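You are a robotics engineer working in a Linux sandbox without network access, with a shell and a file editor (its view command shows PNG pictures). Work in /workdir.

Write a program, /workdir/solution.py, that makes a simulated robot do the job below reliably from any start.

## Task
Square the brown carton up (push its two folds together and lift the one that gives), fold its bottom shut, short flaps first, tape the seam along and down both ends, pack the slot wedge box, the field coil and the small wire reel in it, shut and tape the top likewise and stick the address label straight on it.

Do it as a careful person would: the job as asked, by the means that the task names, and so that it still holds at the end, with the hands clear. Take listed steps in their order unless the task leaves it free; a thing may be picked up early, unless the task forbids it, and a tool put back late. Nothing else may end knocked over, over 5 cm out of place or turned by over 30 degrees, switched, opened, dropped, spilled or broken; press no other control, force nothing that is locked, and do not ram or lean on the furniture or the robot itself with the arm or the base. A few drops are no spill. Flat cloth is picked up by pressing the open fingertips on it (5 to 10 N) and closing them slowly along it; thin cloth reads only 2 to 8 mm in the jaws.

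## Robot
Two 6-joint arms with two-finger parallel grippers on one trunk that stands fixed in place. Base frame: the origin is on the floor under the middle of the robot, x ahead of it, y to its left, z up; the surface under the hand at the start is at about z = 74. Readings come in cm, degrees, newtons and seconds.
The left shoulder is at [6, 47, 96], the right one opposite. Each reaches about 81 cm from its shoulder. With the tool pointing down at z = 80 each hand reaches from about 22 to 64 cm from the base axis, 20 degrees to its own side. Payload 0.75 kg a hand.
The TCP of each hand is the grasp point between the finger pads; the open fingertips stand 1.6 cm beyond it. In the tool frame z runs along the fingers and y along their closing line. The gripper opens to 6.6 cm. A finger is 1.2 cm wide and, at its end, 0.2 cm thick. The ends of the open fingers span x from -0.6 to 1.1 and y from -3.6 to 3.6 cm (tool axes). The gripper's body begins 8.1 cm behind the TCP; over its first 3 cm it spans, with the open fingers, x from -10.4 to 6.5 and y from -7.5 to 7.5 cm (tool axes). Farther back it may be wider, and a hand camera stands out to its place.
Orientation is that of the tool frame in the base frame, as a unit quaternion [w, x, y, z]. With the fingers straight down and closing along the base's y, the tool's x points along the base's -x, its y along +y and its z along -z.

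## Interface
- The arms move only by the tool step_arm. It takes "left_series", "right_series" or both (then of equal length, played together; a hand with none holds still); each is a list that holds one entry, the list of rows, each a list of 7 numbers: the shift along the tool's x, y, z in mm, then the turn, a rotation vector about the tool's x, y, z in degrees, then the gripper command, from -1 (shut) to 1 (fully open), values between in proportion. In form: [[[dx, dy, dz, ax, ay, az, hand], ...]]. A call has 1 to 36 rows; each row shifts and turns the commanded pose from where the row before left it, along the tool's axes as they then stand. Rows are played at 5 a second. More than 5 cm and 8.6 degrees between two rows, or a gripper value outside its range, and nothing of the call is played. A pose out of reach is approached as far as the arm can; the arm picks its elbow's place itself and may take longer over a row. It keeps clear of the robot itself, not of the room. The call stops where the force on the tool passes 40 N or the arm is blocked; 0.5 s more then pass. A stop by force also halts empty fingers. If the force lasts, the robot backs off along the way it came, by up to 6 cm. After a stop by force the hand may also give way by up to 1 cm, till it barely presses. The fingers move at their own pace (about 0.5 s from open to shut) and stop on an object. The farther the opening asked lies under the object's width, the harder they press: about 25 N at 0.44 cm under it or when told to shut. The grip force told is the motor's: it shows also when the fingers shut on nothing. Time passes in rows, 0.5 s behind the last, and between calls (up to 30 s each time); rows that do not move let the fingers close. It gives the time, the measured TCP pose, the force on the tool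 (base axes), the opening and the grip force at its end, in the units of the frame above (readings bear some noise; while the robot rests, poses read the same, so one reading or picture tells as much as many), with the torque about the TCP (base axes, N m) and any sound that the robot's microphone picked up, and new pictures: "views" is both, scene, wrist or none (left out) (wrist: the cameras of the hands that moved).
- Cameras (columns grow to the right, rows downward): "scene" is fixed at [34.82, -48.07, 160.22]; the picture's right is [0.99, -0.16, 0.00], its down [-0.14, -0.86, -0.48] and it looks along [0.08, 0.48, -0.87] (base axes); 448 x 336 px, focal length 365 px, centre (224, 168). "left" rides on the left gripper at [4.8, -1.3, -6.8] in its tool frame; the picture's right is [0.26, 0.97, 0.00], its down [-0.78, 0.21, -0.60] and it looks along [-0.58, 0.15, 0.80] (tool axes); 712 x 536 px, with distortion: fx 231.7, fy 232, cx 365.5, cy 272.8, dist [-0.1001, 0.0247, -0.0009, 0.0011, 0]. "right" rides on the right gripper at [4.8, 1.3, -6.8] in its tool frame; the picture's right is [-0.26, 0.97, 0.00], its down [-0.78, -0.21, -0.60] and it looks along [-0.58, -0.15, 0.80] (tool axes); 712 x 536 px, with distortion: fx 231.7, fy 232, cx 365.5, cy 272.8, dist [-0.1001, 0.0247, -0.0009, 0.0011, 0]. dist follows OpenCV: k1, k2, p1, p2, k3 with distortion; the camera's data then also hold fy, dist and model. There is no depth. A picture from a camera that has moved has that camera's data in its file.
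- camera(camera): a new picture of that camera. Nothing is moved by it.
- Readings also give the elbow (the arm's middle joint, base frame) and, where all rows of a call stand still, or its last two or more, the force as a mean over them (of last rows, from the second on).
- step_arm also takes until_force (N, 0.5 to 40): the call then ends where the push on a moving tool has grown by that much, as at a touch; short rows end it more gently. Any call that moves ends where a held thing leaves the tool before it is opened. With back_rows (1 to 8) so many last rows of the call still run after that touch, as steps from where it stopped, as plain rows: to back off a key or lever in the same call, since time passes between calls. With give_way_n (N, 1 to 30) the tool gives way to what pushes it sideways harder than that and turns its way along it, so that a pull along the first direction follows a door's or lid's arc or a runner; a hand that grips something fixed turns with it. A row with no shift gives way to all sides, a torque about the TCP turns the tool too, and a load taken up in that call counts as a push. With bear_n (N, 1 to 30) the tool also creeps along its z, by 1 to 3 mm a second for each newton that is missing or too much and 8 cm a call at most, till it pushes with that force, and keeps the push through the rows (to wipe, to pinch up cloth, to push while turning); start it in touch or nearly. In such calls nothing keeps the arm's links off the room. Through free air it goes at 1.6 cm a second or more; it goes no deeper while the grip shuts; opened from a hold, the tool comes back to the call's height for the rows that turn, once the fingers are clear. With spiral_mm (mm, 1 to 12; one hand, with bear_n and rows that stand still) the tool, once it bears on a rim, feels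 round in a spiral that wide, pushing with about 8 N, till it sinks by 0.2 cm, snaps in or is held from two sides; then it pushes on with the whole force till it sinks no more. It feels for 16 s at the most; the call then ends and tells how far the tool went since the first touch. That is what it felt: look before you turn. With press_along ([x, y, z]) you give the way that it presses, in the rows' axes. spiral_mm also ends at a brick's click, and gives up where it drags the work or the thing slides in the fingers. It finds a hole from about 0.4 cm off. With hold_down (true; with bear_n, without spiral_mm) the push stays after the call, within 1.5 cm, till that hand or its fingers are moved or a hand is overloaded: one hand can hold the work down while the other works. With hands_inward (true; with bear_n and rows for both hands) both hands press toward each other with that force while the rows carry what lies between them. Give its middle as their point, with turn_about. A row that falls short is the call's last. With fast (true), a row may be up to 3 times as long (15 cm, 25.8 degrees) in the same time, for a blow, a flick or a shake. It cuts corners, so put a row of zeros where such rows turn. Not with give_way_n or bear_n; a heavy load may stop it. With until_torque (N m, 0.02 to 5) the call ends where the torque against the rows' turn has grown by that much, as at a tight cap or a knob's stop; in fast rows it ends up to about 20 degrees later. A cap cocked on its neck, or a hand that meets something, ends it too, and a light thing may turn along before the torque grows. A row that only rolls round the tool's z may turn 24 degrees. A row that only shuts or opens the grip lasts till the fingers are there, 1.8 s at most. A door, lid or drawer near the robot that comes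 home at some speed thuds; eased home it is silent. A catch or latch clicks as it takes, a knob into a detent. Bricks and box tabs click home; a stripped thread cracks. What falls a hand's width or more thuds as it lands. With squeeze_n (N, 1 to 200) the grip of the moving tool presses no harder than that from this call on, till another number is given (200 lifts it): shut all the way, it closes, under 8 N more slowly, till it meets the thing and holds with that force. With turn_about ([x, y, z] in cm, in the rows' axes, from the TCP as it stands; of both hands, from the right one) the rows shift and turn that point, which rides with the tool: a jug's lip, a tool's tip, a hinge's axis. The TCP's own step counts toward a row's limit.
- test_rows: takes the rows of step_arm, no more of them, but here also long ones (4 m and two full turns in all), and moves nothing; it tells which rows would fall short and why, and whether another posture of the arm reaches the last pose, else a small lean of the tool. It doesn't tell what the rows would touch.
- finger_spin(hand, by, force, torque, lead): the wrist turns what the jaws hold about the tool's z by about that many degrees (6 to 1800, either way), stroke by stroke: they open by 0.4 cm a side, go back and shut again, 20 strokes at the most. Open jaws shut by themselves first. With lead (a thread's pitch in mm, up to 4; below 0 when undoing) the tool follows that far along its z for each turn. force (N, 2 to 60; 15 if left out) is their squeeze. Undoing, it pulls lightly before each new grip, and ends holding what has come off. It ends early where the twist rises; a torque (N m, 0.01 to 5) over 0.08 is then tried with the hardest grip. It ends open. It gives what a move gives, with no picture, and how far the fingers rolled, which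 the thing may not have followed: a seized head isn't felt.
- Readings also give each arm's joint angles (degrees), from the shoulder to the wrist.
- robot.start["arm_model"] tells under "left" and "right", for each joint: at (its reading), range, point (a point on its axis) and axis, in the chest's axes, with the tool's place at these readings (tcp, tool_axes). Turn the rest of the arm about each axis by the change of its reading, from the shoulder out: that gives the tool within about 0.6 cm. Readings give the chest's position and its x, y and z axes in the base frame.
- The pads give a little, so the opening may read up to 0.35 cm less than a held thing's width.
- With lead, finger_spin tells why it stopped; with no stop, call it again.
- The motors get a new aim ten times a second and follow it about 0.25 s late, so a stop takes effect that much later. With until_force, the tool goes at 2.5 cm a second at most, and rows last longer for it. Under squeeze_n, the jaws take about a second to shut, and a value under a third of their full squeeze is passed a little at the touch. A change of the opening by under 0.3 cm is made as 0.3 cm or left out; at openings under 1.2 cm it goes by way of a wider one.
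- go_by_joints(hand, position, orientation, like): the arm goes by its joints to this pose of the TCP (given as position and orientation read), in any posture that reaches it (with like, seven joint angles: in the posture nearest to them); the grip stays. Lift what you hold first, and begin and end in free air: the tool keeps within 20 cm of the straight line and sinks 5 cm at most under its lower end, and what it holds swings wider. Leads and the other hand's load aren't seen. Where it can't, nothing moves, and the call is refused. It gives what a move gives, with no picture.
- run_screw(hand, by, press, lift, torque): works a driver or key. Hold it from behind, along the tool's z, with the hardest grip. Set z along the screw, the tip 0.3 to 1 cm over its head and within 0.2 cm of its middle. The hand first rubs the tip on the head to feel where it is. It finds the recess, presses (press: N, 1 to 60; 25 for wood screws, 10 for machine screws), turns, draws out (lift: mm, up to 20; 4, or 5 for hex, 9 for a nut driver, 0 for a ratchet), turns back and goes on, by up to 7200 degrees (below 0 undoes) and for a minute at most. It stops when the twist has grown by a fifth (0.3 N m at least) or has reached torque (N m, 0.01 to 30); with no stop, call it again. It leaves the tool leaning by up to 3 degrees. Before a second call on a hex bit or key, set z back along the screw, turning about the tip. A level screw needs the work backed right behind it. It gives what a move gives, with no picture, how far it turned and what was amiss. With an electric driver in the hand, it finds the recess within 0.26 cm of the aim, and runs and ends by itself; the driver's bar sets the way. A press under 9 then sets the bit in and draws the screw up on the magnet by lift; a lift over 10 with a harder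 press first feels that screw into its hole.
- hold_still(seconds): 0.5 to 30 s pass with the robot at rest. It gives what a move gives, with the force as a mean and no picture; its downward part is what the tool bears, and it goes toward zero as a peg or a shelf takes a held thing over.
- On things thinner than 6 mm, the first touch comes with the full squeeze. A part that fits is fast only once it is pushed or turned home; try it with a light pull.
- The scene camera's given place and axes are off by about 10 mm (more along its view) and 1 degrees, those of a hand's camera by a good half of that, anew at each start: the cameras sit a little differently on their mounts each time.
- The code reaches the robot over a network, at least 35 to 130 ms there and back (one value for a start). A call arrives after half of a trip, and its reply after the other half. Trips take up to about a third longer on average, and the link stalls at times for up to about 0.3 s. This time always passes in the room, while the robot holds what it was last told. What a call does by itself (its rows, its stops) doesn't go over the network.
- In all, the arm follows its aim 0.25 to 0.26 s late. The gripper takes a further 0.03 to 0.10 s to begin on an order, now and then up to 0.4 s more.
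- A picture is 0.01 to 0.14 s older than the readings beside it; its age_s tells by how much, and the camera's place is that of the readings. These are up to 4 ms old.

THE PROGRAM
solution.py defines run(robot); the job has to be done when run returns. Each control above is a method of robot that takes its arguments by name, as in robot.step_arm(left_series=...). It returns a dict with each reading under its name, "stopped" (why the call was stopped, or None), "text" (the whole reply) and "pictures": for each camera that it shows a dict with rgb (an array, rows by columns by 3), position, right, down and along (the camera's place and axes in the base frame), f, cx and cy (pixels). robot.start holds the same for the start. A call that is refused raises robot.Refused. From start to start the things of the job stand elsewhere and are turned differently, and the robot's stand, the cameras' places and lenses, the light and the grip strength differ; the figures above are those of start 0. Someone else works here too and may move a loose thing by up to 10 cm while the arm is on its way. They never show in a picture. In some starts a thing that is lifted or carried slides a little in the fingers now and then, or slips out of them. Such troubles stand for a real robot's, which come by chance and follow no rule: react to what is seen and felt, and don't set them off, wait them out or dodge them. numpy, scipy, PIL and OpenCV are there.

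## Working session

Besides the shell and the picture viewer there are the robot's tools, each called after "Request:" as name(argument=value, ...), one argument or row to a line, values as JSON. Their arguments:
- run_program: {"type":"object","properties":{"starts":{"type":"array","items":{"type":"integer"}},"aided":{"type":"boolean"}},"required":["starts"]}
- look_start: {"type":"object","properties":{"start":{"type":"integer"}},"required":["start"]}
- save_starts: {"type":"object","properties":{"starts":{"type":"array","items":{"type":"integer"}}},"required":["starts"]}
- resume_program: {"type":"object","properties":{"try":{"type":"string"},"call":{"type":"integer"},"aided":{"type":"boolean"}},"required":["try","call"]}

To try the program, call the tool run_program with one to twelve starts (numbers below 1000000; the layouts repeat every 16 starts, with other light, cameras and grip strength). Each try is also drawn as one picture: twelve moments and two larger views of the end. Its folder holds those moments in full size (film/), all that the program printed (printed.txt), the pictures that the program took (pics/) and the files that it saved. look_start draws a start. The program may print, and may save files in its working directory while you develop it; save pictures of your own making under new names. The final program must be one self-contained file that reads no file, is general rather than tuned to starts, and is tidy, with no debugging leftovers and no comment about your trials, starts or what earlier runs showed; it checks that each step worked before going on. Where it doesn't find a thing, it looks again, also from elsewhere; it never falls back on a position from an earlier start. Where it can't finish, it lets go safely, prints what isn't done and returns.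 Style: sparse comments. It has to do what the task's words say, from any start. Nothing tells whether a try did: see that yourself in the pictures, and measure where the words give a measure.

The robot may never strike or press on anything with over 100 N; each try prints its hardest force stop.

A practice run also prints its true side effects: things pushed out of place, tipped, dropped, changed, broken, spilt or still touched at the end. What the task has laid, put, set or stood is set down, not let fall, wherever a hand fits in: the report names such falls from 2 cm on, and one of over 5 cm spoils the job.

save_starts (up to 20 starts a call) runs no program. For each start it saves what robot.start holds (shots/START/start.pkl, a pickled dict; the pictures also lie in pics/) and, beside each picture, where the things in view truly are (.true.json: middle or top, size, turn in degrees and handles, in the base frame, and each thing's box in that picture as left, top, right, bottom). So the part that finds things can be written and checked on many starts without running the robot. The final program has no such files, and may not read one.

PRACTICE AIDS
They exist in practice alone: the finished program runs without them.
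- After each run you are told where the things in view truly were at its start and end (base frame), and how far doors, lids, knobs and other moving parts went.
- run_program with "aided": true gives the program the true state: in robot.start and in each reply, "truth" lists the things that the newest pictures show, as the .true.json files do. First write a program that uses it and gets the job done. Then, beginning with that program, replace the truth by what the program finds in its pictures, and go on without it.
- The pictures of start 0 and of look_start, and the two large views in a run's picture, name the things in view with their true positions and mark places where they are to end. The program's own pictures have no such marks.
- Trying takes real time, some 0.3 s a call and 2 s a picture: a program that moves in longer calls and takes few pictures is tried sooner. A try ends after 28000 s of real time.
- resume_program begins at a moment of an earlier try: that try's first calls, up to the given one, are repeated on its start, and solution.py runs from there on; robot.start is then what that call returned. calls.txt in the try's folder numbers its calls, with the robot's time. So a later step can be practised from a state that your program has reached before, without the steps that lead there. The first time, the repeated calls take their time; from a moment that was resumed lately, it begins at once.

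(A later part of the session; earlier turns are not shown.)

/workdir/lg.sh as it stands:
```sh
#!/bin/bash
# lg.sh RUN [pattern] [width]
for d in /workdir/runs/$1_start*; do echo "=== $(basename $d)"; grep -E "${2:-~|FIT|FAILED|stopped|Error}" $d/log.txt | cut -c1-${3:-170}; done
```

Request:
run_program(
  starts=[64,65,66,67,68,69,70,71],
  aided=true,
)

```text
start 64: the program ran to its end; ended at 211 s after 131 calls; force stops 0; side effects: pk gun is still touched; pk wedges was dropped, not set down; slot wedge box was let fall 9 cm into its place; picture: runs/098_start64/film.png
truly, at the start (base frame, cm): brown carton middle [41.8, 6.2, 74.2], turned -72.0 degrees; slot wedge box middle [42.2, 31.7, 76.1], turned -101.0 degrees; brown carton inside top [37.5, 4.9, 81.8], turned -72.0 degrees; field coil middle [51.9, 34.7, 76.2], turned -101.0 degrees; small wire reel middle [50.1, 25.1, 76.5], turned -101.0 degrees; address label middle [34.2, -33.2, 81.5], turned -80.0 degrees; brown carton back bottom flap middle [38.0, -10.8, 75.1], turned to 0.0 degrees (shut 90.0, open 0.0); brown carton back wall middle [46.4, -8.0, 75.1], turned to 178.0 degrees (shut 90.0, open 0.0); brown carton front bottom flap middle [33.3, 3.5, 74.2], turned to 0.0 degrees (shut 90.0, open 0.0); brown carton left bottom flap middle [32.8, 6.5, 74.8], turned to 0.0 degrees (shut 90.0, open 0.0); brown carton left wall middle [40.8, 9.1, 74.8], turned to 2.0 degrees (shut 90.0, open 0.0); brown carton back top flap middle [54.9, -5.2, 75.1], turned to 0.0 degrees (shut 90.0, open 0.0); brown carton front top flap middle [50.2, 9.0, 74.2], turned to 0.0 degrees (shut 90.0, open 0.0); brown carton left top flap middle [48.9, 11.8, 74.8], turned to 0.0 degrees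 (shut 90.0, open 0.0); packing board middle [46.9, 30.8, 74.3], turned -101.0 degrees; label feeder middle [37.4, -32.7, 77.7], turned -80.0 degrees
truly, at the end (base frame, cm): slot wedge box middle [42.6, 28.9, 76.1], turned -102.0 degrees; brown carton inside top [37.5, 4.9, 81.8], turned -72.0 degrees; field coil middle [41.2, -5.9, 76.9], turned -122.0 degrees; small wire reel middle [43.5, 1.2, 77.2], turned -63.0 degrees; address label middle [34.2, -33.2, 81.5], turned -80.0 degrees; blue tape gun middle [54.8, -40.3, 92.7], turned 86.0 degrees; label feeder middle [37.4, -32.7, 77.7], turned -80.0 degrees; packing board middle [46.9, 30.8, 74.3], turned -101.0 degrees; brown carton left wall middle [40.8, 9.1, 74.8], turned to 2.0 degrees (shut 90.0, open 0.0); brown carton left bottom flap middle [32.8, 6.5, 74.8], turned to 0.0 degrees (shut 90.0, open 0.0); brown carton left top flap middle [48.9, 11.8, 74.8], turned to 0.0 degrees (shut 90.0, open 0.0); brown carton front bottom flap middle [33.3, 3.5, 74.2], turned to 0.0 degrees (shut 90.0, open 0.0); blue work t-shirt middle [91.9, -39.1, 78.6], its own corners (two of the hem, then the upper outer ends) [[101.7, -43.4, 74.2], [98.5, -41.6, 74.1], [101.6, -35.1, 77.0], [101.5, -36.6, 74.4]], the middle of its top edge [86.0, -36.9, 81.8], 12% lying open; brown carton front top flap middle [50.2, 9.0, 74.2], turned to 0.0 degrees (shut 90.0, open 0.0); brown carton right top flap middle [55.5, -8.2, 74.4], turned to 0.0 degrees (shut 90.0, open 0.0); brown carton back wall middle [46.4, -8.0, 75.1], turned to 178.0 degrees (shut 90.0, open 0.0)
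truly, parts that move: brown carton back bottom flap turns from 90 (shut) to 0 (open) degrees: 0 at the start, 0 to 0 on the way, 0 at the end; brown carton back wall turns from 90 (shut) to 0 (open) degrees: 178 at the start, 178 to 178 on the way, 178 at the end; brown carton front bottom flap turns from 90 (shut) to 0 (open) degrees: 0 at the start, 0 to 0 on the way, 0 at the end; brown carton left bottom flap turns from 90 (shut) to 0 (open) degrees: 0 at the start, 0 to 0 on the way, 0 at the end; brown carton left wall turns from 90 (shut) to 0 (open) degrees: 2 at the start, 2 to 2 on the way, 2 at the end; brown carton back top flap turns from 90 (shut) to 0 (open) degrees: 0 at the start, 0 to 0 on the way, 0 at the end; brown carton front top flap turns from 90 (shut) to 0 (open) degrees: 0 at the start, 0 to 0 on the way, 0 at the end; brown carton left top flap turns from 90 (shut) to 0 (open) degrees: 0 at the start, 0 to 0 on the way, 0 at the end

start 65: the program ran to its end; ended at 272 s after 166 calls; force stops 0; side effects: none; picture: runs/098_start65/film.png
truly, at the start (base frame, cm): brown carton middle [42.4, 7.5, 74.2], turned -103.0 degrees; slot wedge box middle [43.6, 32.5, 76.1], turned -88.0 degrees; brown carton inside top [38.1, 8.5, 81.8], turned -103.0 degrees; field coil middle [52.4, 37.7, 76.2], turned -88.0 degrees; small wire reel middle [52.7, 27.9, 76.5], turned -88.0 degrees; address label middle [36.6, -31.2, 81.5], turned -101.0 degrees; brown carton back bottom flap middle [30.3, -5.0, 75.1], turned to 0.0 degrees (shut 90.0, open 0.0); brown carton back wall middle [38.9, -7.1, 75.1], turned to 178.0 degrees (shut 90.0, open 0.0); packing board middle [48.4, 32.7, 74.3], turned -88.0 degrees;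 brown carton front bottom flap middle [33.8, 9.5, 74.2], turned to 0.0 degrees (shut 90.0, open 0.0); brown carton back top flap middle [47.6, -9.2, 75.1], turned to 0.0 degrees (shut 90.0, open 0.0); brown carton left bottom flap middle [34.8, 12.4, 74.8], turned to 0.0 degrees (shut 90.0, open 0.0); brown carton left wall middle [43.1, 10.4, 74.8], turned to 2.0 degrees (shut 90.0, open 0.0); label feeder middle [39.9, -31.8, 77.7], turned -101.0 degrees; brown carton front top flap middle [51.0, 5.4, 74.2], turned to 0.0 degrees (shut 90.0, open 0.0); brown carton left top flap middle [51.4, 8.4, 74.8], turned to 0.0 degrees (shut 90.0, open 0.0)
truly, at the end (base frame, cm): brown carton middle [42.4, 7.5, 74.2], turned -103.0 degrees; slot wedge box middle [36.2, -2.0, 76.8], turned -126.0 degrees; brown carton inside top [38.1, 8.5, 81.8], turned -103.0 degrees; field coil middle [40.3, -5.5, 77.4], turned 62.0 degrees; small wire reel middle [42.5, 1.7, 77.8], turned -33.0 degrees; address label middle [36.6, -31.2, 81.5], turned -101.0 degrees; blue tape gun middle [55.7, -39.2, 76.9], turned 89.0 degrees; label feeder middle [39.9, -31.8, 77.7], turned -101.0 degrees; packing board middle [48.4, 32.7, 74.3], turned -88.0 degrees; brown carton left bottom flap middle [34.8, 12.4, 74.8], turned to 0.0 degrees (shut 90.0, open 0.0); brown carton front bottom flap middle [33.8, 9.5, 74.2], turned to 0.0 degrees (shut 90.0, open 0.0); blue work t-shirt middle [91.9, -39.1, 78.6], its own corners (two of the hem, then the upper outer ends) [[101.7, -43.4, 74.2], [98.5, -41.6, 74.1], [101.6, -35.1, 77.0], [101.5, -36.6, 74.4]], the middle of its top edge [86.0, -36.9, 81.8], 12% lying open; brown carton left wall middle [43.1, 10.4, 74.8], turned to 2.0 degrees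 (shut 90.0, open 0.0); brown carton back top flap middle [47.6, -9.2, 75.1], turned to 0.0 degrees (shut 90.0, open 0.0); brown carton left top flap middle [51.4, 8.4, 74.8], turned to 0.0 degrees (shut 90.0, open 0.0); brown carton back wall middle [38.9, -7.1, 75.1], turned to 178.0 degrees (shut 90.0, open 0.0)
truly, parts that move: brown carton back bottom flap turns from 90 (shut) to 0 (open) degrees: 0 at the start, 0 to 0 on the way, 0 at the end; brown carton back wall turns from 90 (shut) to 0 (open) degrees: 178 at the start, 178 to 178 on the way, 178 at the end; brown carton front bottom flap turns from 90 (shut) to 0 (open) degrees: 0 at the start, 0 to 0 on the way, 0 at the end; brown carton back top flap turns from 90 (shut) to 0 (open) degrees: 0 at the start, 0 to 0 on the way, 0 at the end; brown carton left bottom flap turns from 90 (shut) to 0 (open) degrees: 0 at the start, 0 to 0 on the way, 0 at the end; brown carton left wall turns from 90 (shut) to 0 (open) degrees: 2 at the start, 2 to 2 on the way, 2 at the end; brown carton front top flap turns from 90 (shut) to 0 (open) degrees: 0 at the start, 0 to 0 on the way, 0 at the end; brown carton left top flap turns from 90 (shut) to 0 (open) degrees: 0 at the start, 0 to 0 on the way, 0 at the end

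start 66: the program ran to its end; ended at 408 s after 248 calls; force stops 2, the hardest at 40 N; side effects: none; picture: runs/098_start66/film.png
truly, at the start (base frame, cm): brown carton middle [42.0, 6.8, 74.2], turned -101.0 degrees; slot wedge box middle [40.4, 31.4, 76.1], turned -91.0 degrees; brown carton inside top [37.7, 7.6, 81.8], turned -101.0 degrees; field coil middle [49.5, 36.1, 76.2], turned -91.0 degrees; small wire reel middle [49.4, 26.3, 76.5], turned -91.0 degrees; address label middle [36.4, -35.7, 81.5], turned -56.0 degrees; brown carton back bottom flap middle [30.5, -6.3, 75.1], turned to 0.0 degrees (shut 90.0, open 0.0); brown carton back wall middle [39.2, -7.9, 75.1], turned to 178.0 degrees (shut 90.0, open 0.0); brown carton back top flap middle [48.0, -9.6, 75.1], turned to 0.0 degrees (shut 90.0, open 0.0); brown carton front bottom flap middle [33.3, 8.4, 74.2], turned to 0.0 degrees (shut 90.0, open 0.0); brown carton left bottom flap middle [34.3, 11.3, 74.8], turned to 0.0 degrees (shut 90.0, open 0.0); brown carton left wall middle [42.6, 9.7, 74.8], turned to 2.0 degrees (shut 90.0, open 0.0); brown carton front top flap middle [50.8, 5.1, 74.2], turned to 0.0 degrees (shut 90.0, open 0.0); packing board middle [45.2, 31.3, 74.3], turned -91.0 degrees; brown carton left top flap middle [50.9, 8.2, 74.8], turned to 0.0 degrees (shut 90.0, open 0.0); label feeder middle [39.1, -33.8, 77.7], turned -56.0 degrees
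truly, at the end (base frame, cm): brown carton middle [42.1, 6.7, 74.2], turned -101.0 degrees; slot wedge box middle [36.0, -1.0, 76.8], turned -117.0 degrees; brown carton inside top [37.7, 7.6, 81.8], turned -101.0 degrees; field coil middle [40.1, -5.8, 77.4], turned 61.0 degrees; small wire reel middle [42.7, 1.6, 77.2], turned -42.0 degrees; address label middle [36.4, -35.7, 81.5], turned -56.0 degrees; blue tape gun middle [59.4, -40.1, 76.9], turned 97.0 degrees; label feeder middle [39.1, -33.8, 77.7], turned -56.0 degrees; blue work t-shirt middle [91.7, -39.1, 78.3], its own corners (two of the hem, then the upper outer ends) [[101.9, -43.6, 74.2], [98.5, -41.6, 74.1], [101.5, -35.1, 77.1], [101.6, -36.6, 74.4]], the middle of its top edge [85.0, -36.8, 80.6], 13% lying open; packing board middle [45.2, 31.3, 74.3], turned -91.0 degrees; brown carton left bottom flap middle [34.3, 11.3, 74.8], turned to 0.0 degrees (shut 90.0, open 0.0); brown carton front bottom flap middle [33.3, 8.4, 74.2], turned to 0.1 degrees (shut 90.0, open 0.0); brown carton left wall middle [42.6, 9.7, 74.8], turned to 2.0 degrees (shut 90.0, open 0.0); brown carton right top flap middle [47.1, -12.5, 74.4], turned to -0.0 degrees (shut 90.0, open 0.0); brown carton back top flap middle [48.0, -9.7, 75.1], turned to 0.0 degrees (shut 90.0, open 0.0); brown carton left top flap middle [51.0, 8.1, 74.8], turned to 0.0 degrees (shut 90.0, open 0.0)
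truly, parts that move: brown carton back bottom flap turns from 90 (shut) to 0 (open) degrees: 0 at the start, 0 to 0 on the way, 0 at the end; brown carton back wall turns from 90 (shut) to 0 (open) degrees: 178 at the start, 178 to 178 on the way, 178 at the end; brown carton back top flap turns from 90 (shut) to 0 (open) degrees: 0 at the start, 0 to 0 on the way, 0 at the end; brown carton front bottom flap turns from 90 (shut) to 0 (open) degrees: 0 at the start, 0 to 0.1 on the way, 0.1 at the end; brown carton left bottom flap turns from 90 (shut) to 0 (open) degrees: 0 at the start, 0 to 0 on the way, 0 at the end; brown carton left wall turns from 90 (shut) to 0 (open) degrees: 2 at the start, 2 to 2 on the way, 2 at the end; brown carton front top flap turns from 90 (shut) to 0 (open) degrees: 0 at the start, 0 to 0 on the way, 0 at the end; brown carton left top flap turns from 90 (shut) to 0 (open) degrees: 0 at the start, 0 to 0 on the way, 0 at the end

start 67: the program ran to its end; ended at 428 s after 298 calls; force stops 0; side effects: pk coil was dropped, not set down; pk reel was dropped, not set down; field coil was let fall 12 cm into its place; small wire reel was let fall 15 cm into its place; picture: runs/098_start67/film.png
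truly, at the start (base frame, cm): brown carton middle [46.5, 6.7, 74.2], turned -94.0 degrees; slot wedge box middle [43.7, 32.4, 76.1], turned -95.0 degrees; brown carton inside top [42.0, 7.0, 81.8], turned -94.0 degrees; field coil middle [53.1, 36.3, 76.2], turned -95.0 degrees; small wire reel middle [52.2, 26.6, 76.5], turned -95.0 degrees; address label middle [33.7, -32.3, 81.5], turned -100.0 degrees; brown carton back bottom flap middle [36.6, -7.6, 75.1], turned to 0.0 degrees (shut 90.0, open 0.0); brown carton back wall middle [45.5, -8.2, 75.1], turned to 178.0 degrees (shut 90.0, open 0.0); brown carton front bottom flap middle [37.6, 7.3, 74.2], turned to 0.0 degrees (shut 90.0, open 0.0); brown carton left bottom flap middle [38.2, 10.3, 74.8], turned to 0.0 degrees (shut 90.0, open 0.0); packing board middle [48.5, 31.9, 74.3], turned -95.0 degrees; brown carton left wall middle [46.7, 9.7, 74.8], turned to 2.0 degrees (shut 90.0, open 0.0); brown carton back top flap middle [54.3, -8.8, 75.1], turned to 0.0 degrees (shut 90.0, open 0.0); brown carton front top flap middle [55.4, 6.1, 74.2], turned to 0.0 degrees (shut 90.0, open 0.0); label feeder middle [37.0, -32.9, 77.7], turned -100.0 degrees; brown carton left top flap middle [55.2, 9.2, 74.8], turned to 0.0 degrees (shut 90.0, open 0.0)
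truly, at the end (base frame, cm): slot wedge box middle [36.4, -1.7, 76.7], turned -126.0 degrees; brown carton inside top [42.0, 7.0, 81.8], turned -94.0 degrees; field coil middle [65.3, 37.9, 75.6], turned -46.0 degrees; small wire reel middle [69.5, 15.7, 75.9], turned -107.0 degrees; address label middle [33.7, -32.3, 81.5], turned -100.0 degrees; blue tape gun middle [55.9, -41.2, 76.9], turned 79.0 degrees; label feeder middle [37.0, -32.9, 77.7], turned -100.0 degrees; packing board middle [48.5, 31.9, 74.3], turned -95.0 degrees; brown carton left bottom flap middle [38.2, 10.3, 74.8], turned to 0.0 degrees (shut 90.0, open 0.0); blue work t-shirt middle [91.9, -39.1, 78.6], its own corners (two of the hem, then the upper outer ends) [[101.7, -43.4, 74.2], [98.5, -41.6, 74.1], [101.6, -35.1, 77.0], [101.5, -36.6, 74.4]], the middle of its top edge [86.0, -36.9, 81.8], 12% lying open; brown carton front bottom flap middle [37.6, 7.3, 74.2], turned to 0.1 degrees (shut 90.0, open 0.0); brown carton right top flap middle [53.7, -11.8, 74.4], turned to -0.0 degrees (shut 90.0, open 0.0); brown carton left wall middle [46.7, 9.7, 74.8], turned to 2.0 degrees (shut 90.0, open 0.0); brown carton right wall middle [45.3, -11.3, 74.4], turned to 2.0 degrees (shut 90.0, open 0.0); brown carton back top flap middle [54.3, -8.8, 75.1], turned to 0.0 degrees (shut 90.0, open 0.0); brown carton back wall middle [45.5, -8.2, 75.1], turned to 178.0 degrees (shut 90.0, open 0.0)
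truly, parts that move: brown carton back bottom flap turns from 90 (shut) to 0 (open) degrees: 0 at the start, 0 to 0.5 on the way, 0.5 at the end; brown carton back wall turns from 90 (shut) to 0 (open) degrees: 178 at the start, 178 to 178 on the way, 178 at the end; brown carton front bottom flap turns from 90 (shut) to 0 (open) degrees: 0 at the start, 0 to 0.1 on the way, 0.1 at the end; brown carton left bottom flap turns from 90 (shut) to 0 (open) degrees: 0 at the start, 0 to 0 on the way, 0 at the end; brown carton left wall turns from 90 (shut) to 0 (open) degrees: 2 at the start, 2 to 2 on the way, 2 at the end; brown carton back top flap turns from 90 (shut) to 0 (open) degrees: 0 at the start, 0 to 0 on the way, 0 at the end; brown carton front top flap turns from 90 (shut) to 0 (open) degrees: 0 at the start, 0 to 0 on the way, 0 at the end; brown carton left top flap turns from 90 (shut) to 0 (open) degrees: 0 at the start, 0 to 0 on the way, 0 at the end

start 68: the program ran to its end; ended at 380 s after 231 calls; force stops 2, the hardest at 40 N; side effects: none; picture: runs/098_start68/film.png
truly, at the start (base frame, cm): brown carton middle [42.6, 7.3, 74.2], turned -97.0 degrees; slot wedge box middle [43.0, 30.0, 76.1], turned -88.0 degrees; brown carton inside top [38.2, 7.9, 81.8], turned -97.0 degrees; field coil middle [51.9, 35.1, 76.2], turned -88.0 degrees; small wire reel middle [52.1, 25.3, 76.5], turned -88.0 degrees; address label middle [33.4, -30.9, 81.5], turned -100.0 degrees; brown carton back bottom flap middle [32.0, -6.5, 75.1], turned to 0.0 degrees (shut 90.0, open 0.0); brown carton back wall middle [40.8, -7.6, 75.1], turned to 178.0 degrees (shut 90.0, open 0.0); brown carton back top flap middle [49.6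, -8.6, 75.1], turned to 0.0 degrees (shut 90.0, open 0.0); brown carton front bottom flap middle [33.8, 8.4, 74.2], turned to 0.0 degrees (shut 90.0, open 0.0); brown carton left bottom flap middle [34.6, 11.3, 74.8], turned to 0.0 degrees (shut 90.0, open 0.0); brown carton left wall middle [43.0, 10.3, 74.8], turned to 2.0 degrees (shut 90.0, open 0.0); label feeder middle [36.6, -31.5, 77.7], turned -100.0 degrees; brown carton front top flap middle [51.4, 6.3, 74.2], turned to 0.0 degrees (shut 90.0, open 0.0); brown carton left top flap middle [51.4, 9.3, 74.8], turned to 0.0 degrees (shut 90.0, open 0.0); packing board middle [47.8, 30.2, 74.3], turned -88.0 degrees
truly, at the end (base frame, cm): brown carton middle [42.6, 7.3, 74.2], turned -97.0 degrees; slot wedge box middle [35.9, -2.0, 76.8], turned -127.0 degrees; brown carton inside top [38.2, 7.8, 81.8], turned -97.0 degrees; field coil middle [39.3, -7.7, 77.4], turned 69.0 degrees; small wire reel middle [43.2, -0.4, 77.2], turned -46.0 degrees; address label middle [33.4, -30.9, 81.5], turned -100.0 degrees; blue tape gun middle [57.1, -41.0, 76.9], turned 107.0 degrees; label feeder middle [36.6, -31.5, 77.7], turned -100.0 degrees; packing board middle [47.8, 30.2, 74.3], turned -88.0 degrees; blue work t-shirt middle [91.8, -39.1, 78.6], its own corners (two of the hem, then the upper outer ends) [[101.7, -43.4, 74.2], [98.5, -41.6, 74.1], [101.5, -35.2, 77.0], [101.5, -36.6, 74.4]], the middle of its top edge [86.0, -36.9, 81.8], 12% lying open; brown carton left bottom flap middle [34.6, 11.3, 74.8], turned to 0.0 degrees (shut 90.0, open 0.0); brown carton front bottom flap middle [33.8, 8.4, 74.2], turned to 0.0 degrees (shut 90.0, open 0.0); brown carton left wall middle [43.0, 10.3, 74.8],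 turned to 2.0 degrees (shut 90.0, open 0.0); brown carton left top flap middle [51.4, 9.3, 74.8], turned to 0.4 degrees (shut 90.0, open 0.0); brown carton back top flap middle [49.6, -8.7, 75.1], turned to 0.0 degrees (shut 90.0, open 0.0); brown carton front top flap middle [51.5, 6.2, 74.2], turned to 0.0 degrees (shut 90.0, open 0.0)
truly, parts that move: brown carton back bottom flap turns from 90 (shut) to 0 (open) degrees: 0 at the start, 0 to 0 on the way, 0 at the end; brown carton back wall turns from 90 (shut) to 0 (open) degrees: 178 at the start, 178 to 178 on the way, 178 at the end; brown carton back top flap turns from 90 (shut) to 0 (open) degrees: 0 at the start, 0 to 0 on the way, 0 at the end; brown carton front bottom flap turns from 90 (shut) to 0 (open) degrees: 0 at the start, 0 to 0 on the way, 0 at the end; brown carton left bottom flap turns from 90 (shut) to 0 (open) degrees: 0 at the start, 0 to 0 on the way, 0 at the end; brown carton left wall turns from 90 (shut) to 0 (open) degrees: 2 at the start, 2 to 2 on the way, 2 at the end; brown carton front top flap turns from 90 (shut) to 0 (open) degrees: 0 at the start, 0 to 0 on the way, 0 at the end; brown carton left top flap turns from 90 (shut) to 0 (open) degrees: 0 at the start, 0 to 0.4 on the way, 0.4 at the end

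start 69: the program ran to its end; ended at 409 s after 253 calls; force stops 5, the hardest at 46 N; side effects: none; picture: runs/098_start69/film.png
truly, at the start (base frame, cm): brown carton middle [41.8, 6.2, 74.2], turned -79.0 degrees; slot wedge box middle [42.3, 30.9, 76.1], turned -99.0 degrees; brown carton inside top [37.5, 5.4, 81.8], turned -79.0 degrees; field coil middle [52.0, 34.2, 76.2], turned -99.0 degrees; small wire reel middle [50.4, 24.5, 76.5], turned -99.0 degrees; address label middle [36.5, -31.8, 81.5], turned -102.0 degrees; packing board middle [47.0, 30.1, 74.3], turned -99.0 degrees; brown carton back bottom flap middle [36.0, -10.2, 75.1], turned to 0.0 degrees (shut 90.0, open 0.0); brown carton front bottom flap middle [33.1, 4.5, 74.2], turned to 0.0 degrees (shut 90.0, open 0.0); brown carton left bottom flap middle [32.9, 7.5, 74.8], turned to 0.0 degrees (shut 90.0, open 0.0); brown carton back wall middle [44.7, -8.5, 75.1], turned to 178.0 degrees (shut 90.0, open 0.0); brown carton left wall middle [41.3, 9.2, 74.8], turned to 2.0 degrees (shut 90.0, open 0.0); brown carton left top flap middle [49.6, 10.8, 74.8], turned to 0.0 degrees (shut 90.0, open 0.0); brown carton back top flap middle [53.4, -6.8, 75.1], turned to 0.0 degrees (shut 90.0, open 0.0); brown carton front top flap middle [50.6, 7.9, 74.2], turned to 0.0 degrees (shut 90.0, open 0.0); label feeder middle [39.7, -32.5, 77.7], turned -102.0 degrees
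truly, at the end (base frame, cm): brown carton middle [41.8, 6.2, 74.2], turned -79.0 degrees; slot wedge box middle [63.6, 24.9, 75.5], turned -123.0 degrees; brown carton inside top [37.5, 5.3, 81.8], turned -79.0 degrees; field coil middle [40.1, -5.3, 77.4], turned -118.0 degrees; small wire reel middle [42.8, 1.2, 77.8], turned 154.0 degrees; address label middle [36.5, -31.8, 81.5], turned -102.0 degrees; blue tape gun middle [56.9, -39.1, 76.9], turned 88.0 degrees; label feeder middle [39.7, -32.5, 77.7], turned -102.0 degrees; packing board middle [47.1, 30.1, 74.3], turned -99.0 degrees; blue work t-shirt middle [91.8, -39.1, 78.6], its own corners (two of the hem, then the upper outer ends) [[101.7, -43.4, 74.2], [98.5, -41.6, 74.1], [101.5, -35.2, 77.0], [101.5, -36.6, 74.4]], the middle of its top edge [86.0, -36.9, 81.8], 12% lying open; brown carton left bottom flap middle [32.9, 7.5, 74.8], turned to 0.0 degrees (shut 90.0, open 0.0); brown carton left wall middle [41.3, 9.1, 74.8], turned to 2.0 degrees (shut 90.0, open 0.0); brown carton right top flap middle [53.6, -9.9, 74.4], turned to -0.0 degrees (shut 90.0, open 0.0); brown carton right wall middle [45.3, -11.5, 74.4], turned to 2.0 degrees (shut 90.0, open 0.0); brown carton left top flap middle [49.6, 10.8, 74.8], turned to 0.0 degrees (shut 90.0, open 0.0); brown carton front bottom flap middle [33.1, 4.5, 74.2], turned to 0.1 degrees (shut 90.0, open 0.0)
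truly, parts that move: brown carton back bottom flap turns from 90 (shut) to 0 (open) degrees: 0 at the start, 0 to 0.4 on the way, 0.4 at the end; brown carton front bottom flap turns from 90 (shut) to 0 (open) degrees: 0 at the start, 0 to 0.1 on the way, 0.1 at the end; brown carton left bottom flap turns from 90 (shut) to 0 (open) degrees: 0 at the start, 0 to 0 on the way, 0 at the end; brown carton back wall turns from 90 (shut) to 0 (open) degrees: 178 at the start, 178 to 178 on the way, 178 at the end; brown carton left wall turns from 90 (shut) to 0 (open) degrees: 2 at the start, 2 to 2 on the way, 2 at the end; brown carton left top flap turns from 90 (shut) to 0 (open) degrees: 0 at the start, 0 to 0 on the way, 0 at the end; brown carton back top flap turns from 90 (shut) to 0 (open) degrees: 0 at the start, 0 to 0 on the way, 0 at the end; brown carton front top flap turns from 90 (shut) to 0 (open) degrees: 0 at the start, 0 to 0 on the way, 0 at the end

start 70: the program ran to its end; ended at 227 s after 149 calls; force stops 1, the hardest at 44 N; side effects: pk gun is still touched; picture: runs/098_start70/film.png
truly, at the start (base frame, cm): brown carton middle [41.5, 6.7, 74.2], turned -86.0 degrees; slot wedge box middle [41.9, 33.3, 76.1], turned -100.0 degrees; brown carton inside top [37.0, 6.4, 81.8], turned -86.0 degrees; field coil middle [51.5, 36.6, 76.2], turned -100.0 degrees; small wire reel middle [49.9, 26.9, 76.5], turned -100.0 degrees; address label middle [34.7, -29.9, 81.5], turned -114.0 degrees; packing board middle [46.6, 32.5, 74.3], turned -100.0 degrees; brown carton back bottom flap middle [33.6, -8.8, 75.1], turned to 0.0 degrees (shut 90.0, open 0.0); brown carton back wall middle [42.4, -8.3, 75.1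], turned to 178.0 degrees (shut 90.0, open 0.0); brown carton front bottom flap middle [32.6, 6.1, 74.2], turned to 0.0 degrees (shut 90.0, open 0.0); brown carton left bottom flap middle [32.8, 9.1, 74.8], turned to 0.0 degrees (shut 90.0, open 0.0); brown carton left wall middle [41.3, 9.7, 74.8], turned to 2.0 degrees (shut 90.0, open 0.0); brown carton back top flap middle [51.3, -7.7, 75.1], turned to 0.0 degrees (shut 90.0, open 0.0); brown carton left top flap middle [49.8, 10.3, 74.8], turned to 0.0 degrees (shut 90.0, open 0.0); label feeder middle [37.7, -31.2, 77.7], turned -114.0 degrees; brown carton front top flap middle [50.3, 7.3, 74.2], turned to 0.0 degrees (shut 90.0, open 0.0)
truly, at the end (base frame, cm): brown carton middle [41.5, 6.7, 74.2], turned -86.0 degrees; slot wedge box middle [36.7, -1.3, 76.8], turned -126.0 degrees; brown carton inside top [37.0, 6.4, 81.8], turned -86.0 degrees; field coil middle [40.1, -5.7, 77.4], turned 63.0 degrees; small wire reel middle [99.6, 20.4, 76.6], turned -177.0 degrees; address label middle [34.7, -29.9, 81.5], turned -114.0 degrees; blue tape gun middle [55.9, -41.8, 95.7], turned 86.0 degrees; label feeder middle [37.7, -31.2, 77.7], turned -114.0 degrees; packing board middle [46.6, 32.5, 74.3], turned -100.0 degrees; brown carton left bottom flap middle [32.8, 9.1, 74.8], turned to 0.0 degrees (shut 90.0, open 0.0); brown carton left wall middle [41.3, 9.7, 74.8], turned to 2.0 degrees (shut 90.0, open 0.0); brown carton front bottom flap middle [32.6, 6.1, 74.2], turned to 0.0 degrees (shut 90.0, open 0.0); brown carton left top flap middle [49.7, 10.2, 74.8], turned to 0.0 degrees (shut 90.0, open 0.0); blue work t-shirt middle [91.9, -39.1, 78.6], its own corners (two of the hem, then the upper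 outer ends) [[101.7, -43.4, 74.2], [98.5, -41.6, 74.1], [101.6, -35.1, 77.0], [101.5, -36.6, 74.4]], the middle of its top edge [86.0, -36.9, 81.8], 12% lying open; brown carton front top flap middle [50.3, 7.3, 74.2], turned to 0.0 degrees (shut 90.0, open 0.0)
truly, parts that move: brown carton back bottom flap turns from 90 (shut) to 0 (open) degrees: 0 at the start, 0 to 0 on the way, 0 at the end; brown carton back wall turns from 90 (shut) to 0 (open) degrees: 178 at the start, 178 to 178 on the way, 178 at the end; brown carton front bottom flap turns from 90 (shut) to 0 (open) degrees: 0 at the start, 0 to 0 on the way, 0 at the end; brown carton left bottom flap turns from 90 (shut) to 0 (open) degrees: 0 at the start, 0 to 0 on the way, 0 at the end; brown carton left wall turns from 90 (shut) to 0 (open) degrees: 2 at the start, 2 to 2 on the way, 2 at the end; brown carton back top flap turns from 90 (shut) to 0 (open) degrees: 0 at the start, 0 to 0 on the way, 0 at the end; brown carton left top flap turns from 90 (shut) to 0 (open) degrees: 0 at the start, 0 to 0 on the way, 0 at the end; brown carton front top flap turns from 90 (shut) to 0 (open) degrees: 0 at the start, 0 to 0 on the way, 0 at the end

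start 71: the program ran to its end; ended at 361 s after 236 calls; force stops 2, the hardest at 40 N; side effects: pk coil was dropped, not set down; field coil was let fall 18 cm into its place; picture: runs/098_start71/film.png
truly, at the start (base frame, cm): brown carton middle [43.4, 7.6, 74.2], turned -73.0 degrees; slot wedge box middle [41.4, 30.9, 76.1], turned -90.0 degrees; brown carton inside top [39.1, 6.3, 81.8], turned -73.0 degrees; field coil middle [50.4, 35.8, 76.2], turned -90.0 degrees; small wire reel middle [50.4, 26.0, 76.5], turned -90.0 degrees; address label middle [36.4, -30.2, 81.5], turned -77.0 degrees; brown carton back bottom flap middle [39.3, -9.3, 75.1], turned to 0.0 degrees (shut 90.0, open 0.0); brown carton front bottom flap middle [34.9, 5.0, 74.2], turned to 0.0 degrees (shut 90.0, open 0.0); brown carton back wall middle [47.8, -6.7, 75.1], turned to 178.0 degrees (shut 90.0, open 0.0); brown carton left bottom flap middle [34.3, 8.0, 74.8], turned to 0.0 degrees (shut 90.0, open 0.0); brown carton left wall middle [42.5, 10.5, 74.8], turned to 2.0 degrees (shut 90.0, open 0.0); packing board middle [46.2, 30.9, 74.3], turned -90.0 degrees; brown carton back top flap middle [56.3, -4.1, 75.1], turned to 0.0 degrees (shut 90.0, open 0.0); brown carton left top flap middle [50.6, 13.0, 74.8], turned to 0.0 degrees (shut 90.0, open 0.0); label feeder middle [39.6, -29.5, 77.7], turned -77.0 degrees; brown carton front top flap middle [51.8, 10.2, 74.2], turned to 0.0 degrees (shut 90.0, open 0.0)
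truly, at the end (base frame, cm): brown carton middle [43.3, 7.6, 74.2], turned -72.0 degrees; slot wedge box middle [36.6, -1.8, 76.7], turned -124.0 degrees; brown carton inside top [39.1, 6.2, 81.8], turned -72.0 degrees; field coil middle [50.3, 34.8, 76.2], turned 155.0 degrees; small wire reel middle [50.1, 25.9, 77.2], turned -61.0 degrees; address label middle [36.4, -30.2, 81.5], turned -77.0 degrees; blue tape gun middle [55.9, -39.5, 76.9], turned 84.0 degrees; label feeder middle [39.6, -29.5, 77.7], turned -77.0 degrees; packing board middle [46.2, 30.9, 74.3], turned -90.0 degrees; blue work t-shirt middle [91.8, -39.1, 78.6], its own corners (two of the hem, then the upper outer ends) [[101.7, -43.4, 74.2], [98.5, -41.6, 74.1], [101.5, -35.2, 77.0], [101.5, -36.6, 74.4]], the middle of its top edge [86.0, -37.0, 81.8], 12% lying open; brown carton left bottom flap middle [34.3, 7.9, 74.8], turned to 0.1 degrees (shut 90.0, open 0.0); brown carton left wall middle [42.4, 10.5, 74.8], turned to 2.0 degrees (shut 90.0, open 0.0); brown carton left top flap middle [50.5, 13.0, 74.8], turned to -0.0 degrees (shut 90.0, open 0.0); brown carton front bottom flap middle [34.8, 4.9, 74.2], turned to 0.1 degrees (shut 90.0, open 0.0); brown carton right wall middle [48.8, -9.6, 74.4], turned to 2.0 degrees (shut 90.0, open 0.0); brown carton right bottom flap middle [40.7, -12.1, 74.4], turned to -0.1 degrees (shut 90.0, open 0.0)
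truly, parts that move: brown carton back bottom flap turns from 90 (shut) to 0 (open) degrees: 0 at the start, 0 to 0.5 on the way, 0.5 at the end; brown carton front bottom flap turns from 90 (shut) to 0 (open) degrees: 0 at the start, 0 to 0.1 on the way, 0.1 at the end; brown carton back wall turns from 90 (shut) to 0 (open) degrees: 178 at the start, 178 to 178 on the way, 178 at the end; brown carton left bottom flap turns from 90 (shut) to 0 (open) degrees: 0 at the start, 0 to 0.1 on the way, 0.1 at the end; brown carton left wall turns from 90 (shut) to 0 (open) degrees: 2 at the start, 2 to 2 on the way, 2 at the end; brown carton back top flap turns from 90 (shut) to 0 (open) degrees: 0 at the start, 0 to 0 on the way, 0 at the end; brown carton left top flap turns from 90 (shut) to 0 (open) degrees: 0 at the start, 0 to 0 on the way, -0 at the end; brown carton front top flap turns from 90 (shut) to 0 (open) degrees: 0 at the start, 0 to 0.1 on the way, 0.1 at the end
```

```bash
cd /workdir; ./lg.sh 098 "DROP|SEEK|FAILED|PACKED|GUN OK|stopped|Error" 150 | grep -v "left the tool"
```

```text
=== 098_start64
   DROP the slot wedge box roll
   FAILED the left hand cannot reach [43. 31. 92.]
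   DROP the field coil roll
   SEEK the field coil #46 [66.1 26.3 64.1 0.0] TRUE [66.8, 26.7, 75.6] -118.0 tilt 180
   PACKED the field coil
   DROP the small wire reel roll
   SEEK the small wire reel #88 [63.6 19.0 77.9 0.0] TRUE [64.2, 19.4, 75.9] -118.0 tilt 180
   PACKED the small wire reel
   DROP gun edge
FAILED gun_test the right hand cannot reach [ 60. -51.  90.] 
=== 098_start65
   DROP the slot wedge box pitch
   SEEK the slot wedge box #30 [43.3 31.3 -86.8 0.0] TRUE [43.6, 31.8, 76.1] -87.0 tilt 0
   PACKED the slot wedge box
   DROP the field coil roll
   SEEK the field coil #71 [63.3 37.5 196.2 1.0] TRUE [63.9, 38.1, 76.1] -163.0 tilt 90
   PACKED the field coil
   DROP the small wire reel pitch
   SEEK the small wire reel #108 [54.8 22.4 165.4 1.0] TRUE [55.1, 23.3, 76.9] -24.0 tilt 81
   PACKED the small wire reel
   DROP gun edge
   GUN OK [55.6 -39.4 88.9 0.0] [55.5 -38.1 87.4 0.0]
=== 098_start66
   DROP the slot wedge box pitch
   SEEK the slot wedge box #30 [41.0 20.8 -88.3 0.0] TRUE [41.3, 21.0, 76.2] -89.0 tilt 1
   PACKED the slot wedge box
   DROP the field coil roll
   SEEK the field coil #69 [61.3 31.5 204.0 1.0] TRUE [61.8, 31.9, 76.1] -154.0 tilt 90
   PACKED the field coil
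   DROP the small wire reel roll
   SEEK the small wire reel #109 [65.5 21.6 77.7 0.0] TRUE [66.2, 21.9, 75.9] -103.0 tilt 180
#119 mv t=184.3 | L[65.3 21.9 79.1] F[-24 7 0] w4.9 stopped in row 4 (left hand): the force on the tool passed its limit at 40 N (the readings are fro
   PACKED the small wire reel
   DROP gun edge
   SEEK the tape gun #166 [70.0 -50.9 29.4 0.0] TRUE [70.6, -50.8, 76.9] 29.0 tilt 0
   SEEK the tape gun #180 [70.0 -50.9 29.5 0.0] TRUE [70.6, -50.9, 76.9] 29.0 tilt 0
   SEEK the tape gun #194 [70.2 -51.0 30.0 0.0] TRUE [70.8, -51.0, 76.9] 30.0 tilt 0
   SEEK the tape gun #207 [70.3 -51.2 30.6 0.0] TRUE [71.0, -51.2, 76.9] 30.0 tilt 0
#219 mv t=362.6 | R[67.1 -55.6 84.7] F[1 -0 -2] w2.2 stopped in row 2 (right hand): the force on the tool passed its limit at 40 N (the readings are f
   SEEK the tape gun #230 [58.7 -40.8 98.7 0.0] TRUE [59.4, -40.6, 76.9] 99.0 tilt 0
   GUN OK [58.8 -40.3 97.8 0.0] [58.6 -40.5 97.9 0.0]
=== 098_start67
   DROP the slot wedge box roll
   SEEK the slot wedge box #32 [46.5 32.3 -38.1 1.0] TRUE [47.7, 33.2, 76.1] -37.0 tilt 0
   PACKED the slot wedge box
   DROP the field coil pitch
   SEEK the field coil #69 [64.6 37.0 135.2 0.0] TRUE [65.3, 37.9, 75.6] -46.0 tilt 180
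   FAILED the field coil could not be packed
   DROP the small wire reel roll
   SEEK the small wire reel #151 [68.5 16.4 138.3 0.0] TRUE [69.2, 17.2, 75.9] -135.0 tilt 180
   FAILED the small wire reel could not be packed
   DROP gun flat
   SEEK the tape gun #259 [61.3 -50.0 73.4 0.0] TRUE [61.8, -49.6, 76.9] 74.0 tilt 0
   SEEK the tape gun #280 [54.7 -41.2 79.5 0.0] TRUE [55.4, -40.8, 76.9] 80.0 tilt 0
   GUN OK [55.3 -41.6 78.4 0.0] [55.4 -41.5 79.7 0.0]
=== 098_start68
   DROP the slot wedge box pitch
   SEEK the slot wedge box #30 [45.7 24.7 252.9 0.0] TRUE [46.0, 23.6, 76.1] -108.0 tilt 0
   PACKED the slot wedge box
   DROP the field coil pitch
   SEEK the field coil #70 [45.6 35.9 200.6 1.0] TRUE [46.1, 34.7, 76.7] -160.0 tilt 90
   PACKED the field coil
   DROP the small wire reel pitch
   SEEK the small wire reel #109 [51.3 19.4 81.8 0.0] TRUE [51.6, 17.8, 76.4] -99.0 tilt 12
   PACKED the small wire reel
   DROP gun edge
   SEEK the tape gun #163 [68.9 -58.6 14.1 0.0] TRUE [68.4, -59.9, 76.9] 13.0 tilt 0
   SEEK the tape gun #179 [69.0 -58.7 13.8 0.0] TRUE [68.4, -60.0, 76.9] 13.0 tilt 0
   SEEK the tape gun #192 [69.4 -59.2 13.1 0.0] TRUE [68.8, -60.5, 76.9] 12.0 tilt 0
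#200 mv t=328.5 | R[63.4 -62.5 79.2] F[-8 3 -0] w2.2 stopped in row 5 (right hand): the force on the tool passed its limit at 40 N (the readings are f
#201 mv t=329.8 | R[62.7 -62.3 79.1] F[-4 2 -1] w2.2 stopped in row 4 (right hand): the force on the tool passed its limit at 40 N (the readings are f
   SEEK the tape gun #213 [56.5 -39.5 108.8 0.0] TRUE [56.3, -40.7, 76.9] 108.0 tilt 0
   GUN OK [57.1 -39.7 108.6 0.0] [56.8 -39.6 108.8 0.0]
=== 098_start69
   DROP the slot wedge box roll
   SEEK the slot wedge box #32 [53.7 27.6 241.8 0.0] TRUE [50.8, 28.1, 79.8] -124.0 tilt 6
#70 mv t=108.2 | L[53.4 26.7 83.7] F[-4 2 2] w6.6 stopped in row 1 (left hand): the force on the tool passed its limit at 46 N (the readings are from 
#74 mv t=110.6 | L[53.9 26.6 83.8] F[-3 0 0] w6.6 stopped in row 4 (left hand): the force on the tool passed its limit at 40 N (the readings are from 
#86 mv t=127.3 | L[54.7 26.7 83.7] F[-6 1 3] w6.6 stopped in row 1 (left hand): the force on the tool passed its limit at 40 N (the readings are from 
#89 mv t=129.9 | L[55.2 26.9 83.9] F[-4 -0 1] w6.6 stopped in row 3 (left hand): the force on the tool passed its limit at 46 N (the readings are from
   FAILED the slot wedge box was not found
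   DROP the field coil roll
   SEEK the field coil #130 [59.2 30.3 57.5 1.0] TRUE [59.9, 30.1, 76.1] -122.0 tilt 90
   PACKED the field coil
   DROP the small wire reel roll
   SEEK the small wire reel #173 [57.7 16.2 44.0 1.0] TRUE [58.3, 15.5, 76.6] -135.0 tilt 90
#183 mv t=293.6 | L[57.1 16.3 79.7] F[-12 8 1] w3.8 stopped in row 3 (left hand): the force on the tool passed its limit at 40 N (the readings are fro
   PACKED the small wire reel
   DROP gun flat
   SEEK the tape gun #213 [62.2 -46.8 96.8 0.0] TRUE [62.4, -47.0, 76.9] 96.0 tilt 0
   SEEK the tape gun #235 [56.5 -38.9 89.7 0.0] TRUE [56.6, -38.9, 76.9] 90.0 tilt 0
   GUN OK [56.9 -39.0 88.6 0.0] [56.7 -38.9 89.8 0.0]
=== 098_start70
   DROP the slot wedge box pitch
   SEEK the slot wedge box #31 [44.2 29.6 -88.7 0.0] TRUE [44.8, 29.7, 76.1] -89.0 tilt 0
#39 mv t=51.3 | L[44.9 29.2 79.6] F[-0 -0 3] w6.6 stopped in row 4 (left hand): the force on the tool passed its limit at 44 N (the readings are from 
   PACKED the slot wedge box
   DROP the field coil roll
   SEEK the field coil #79 [59.2 33.7 152.5 1.0] TRUE [60.1, 33.9, 76.1] 150.0 tilt 90
   PACKED the field coil
   DROP the small wire reel pitch
   SEEK the small wire reel #122 the small wire reel fell and was not found TRUE [99.6, 20.4, 76.6] -177.0 tilt 90
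   FAILED the small wire reel fell and was not found
   DROP gun edge
FAILED gun_test the right hand cannot reach [ 57. -54.  90.] 
=== 098_start71
   DROP the slot wedge box pitch
   SEEK the slot wedge box #30 [42.5 22.2 -82.7 0.0] TRUE [42.5, 22.2, 76.2] -83.0 tilt 1
   PACKED the slot wedge box
   DROP the field coil pitch
   SEEK the field coil #70 [49.3 29.6 122.9 2.0] TRUE [50.6, 31.4, 77.6] -94.0 tilt 48
   SEEK the field coil #86 [50.3 34.7 151.7 0.0] TRUE [50.2, 34.8, 76.2] 155.0 tilt 0
#108 mv t=155.3 | L[47.1 23.2 80.0] F[-2 0 0] w6.6 stopped in row 4 (left hand): the force on the tool passed its limit at 40 N (the readings are from
   FAILED the field coil could not be packed
   FAILED the small wire reel was not found
   DROP gun edge
   SEEK the tape gun #190 [67.4 -55.3 35.1 0.0] TRUE [68.4, -55.0, 76.9] 35.0 tilt 0
#199 mv t=293.5 | R[64.5 -59.2 82.6] F[3 -0 -0] w2.2 stopped in row 2 (right hand): the force on the tool passed its limit at 40 N (the readings are f
   SEEK the tape gun #210 [51.0 -34.3 -62.5 1.0] TRUE [55.7, -39.6, 76.9] 85.0 tilt 0
   SEEK the tape gun #219 [55.2 -40.0 84.5 0.0] TRUE [55.7, -39.6, 76.9] 85.0 tilt 0
   GUN OK [55.6 -39.8 84.3 0.0] [55.4 -39.7 85.0 0.0]
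```

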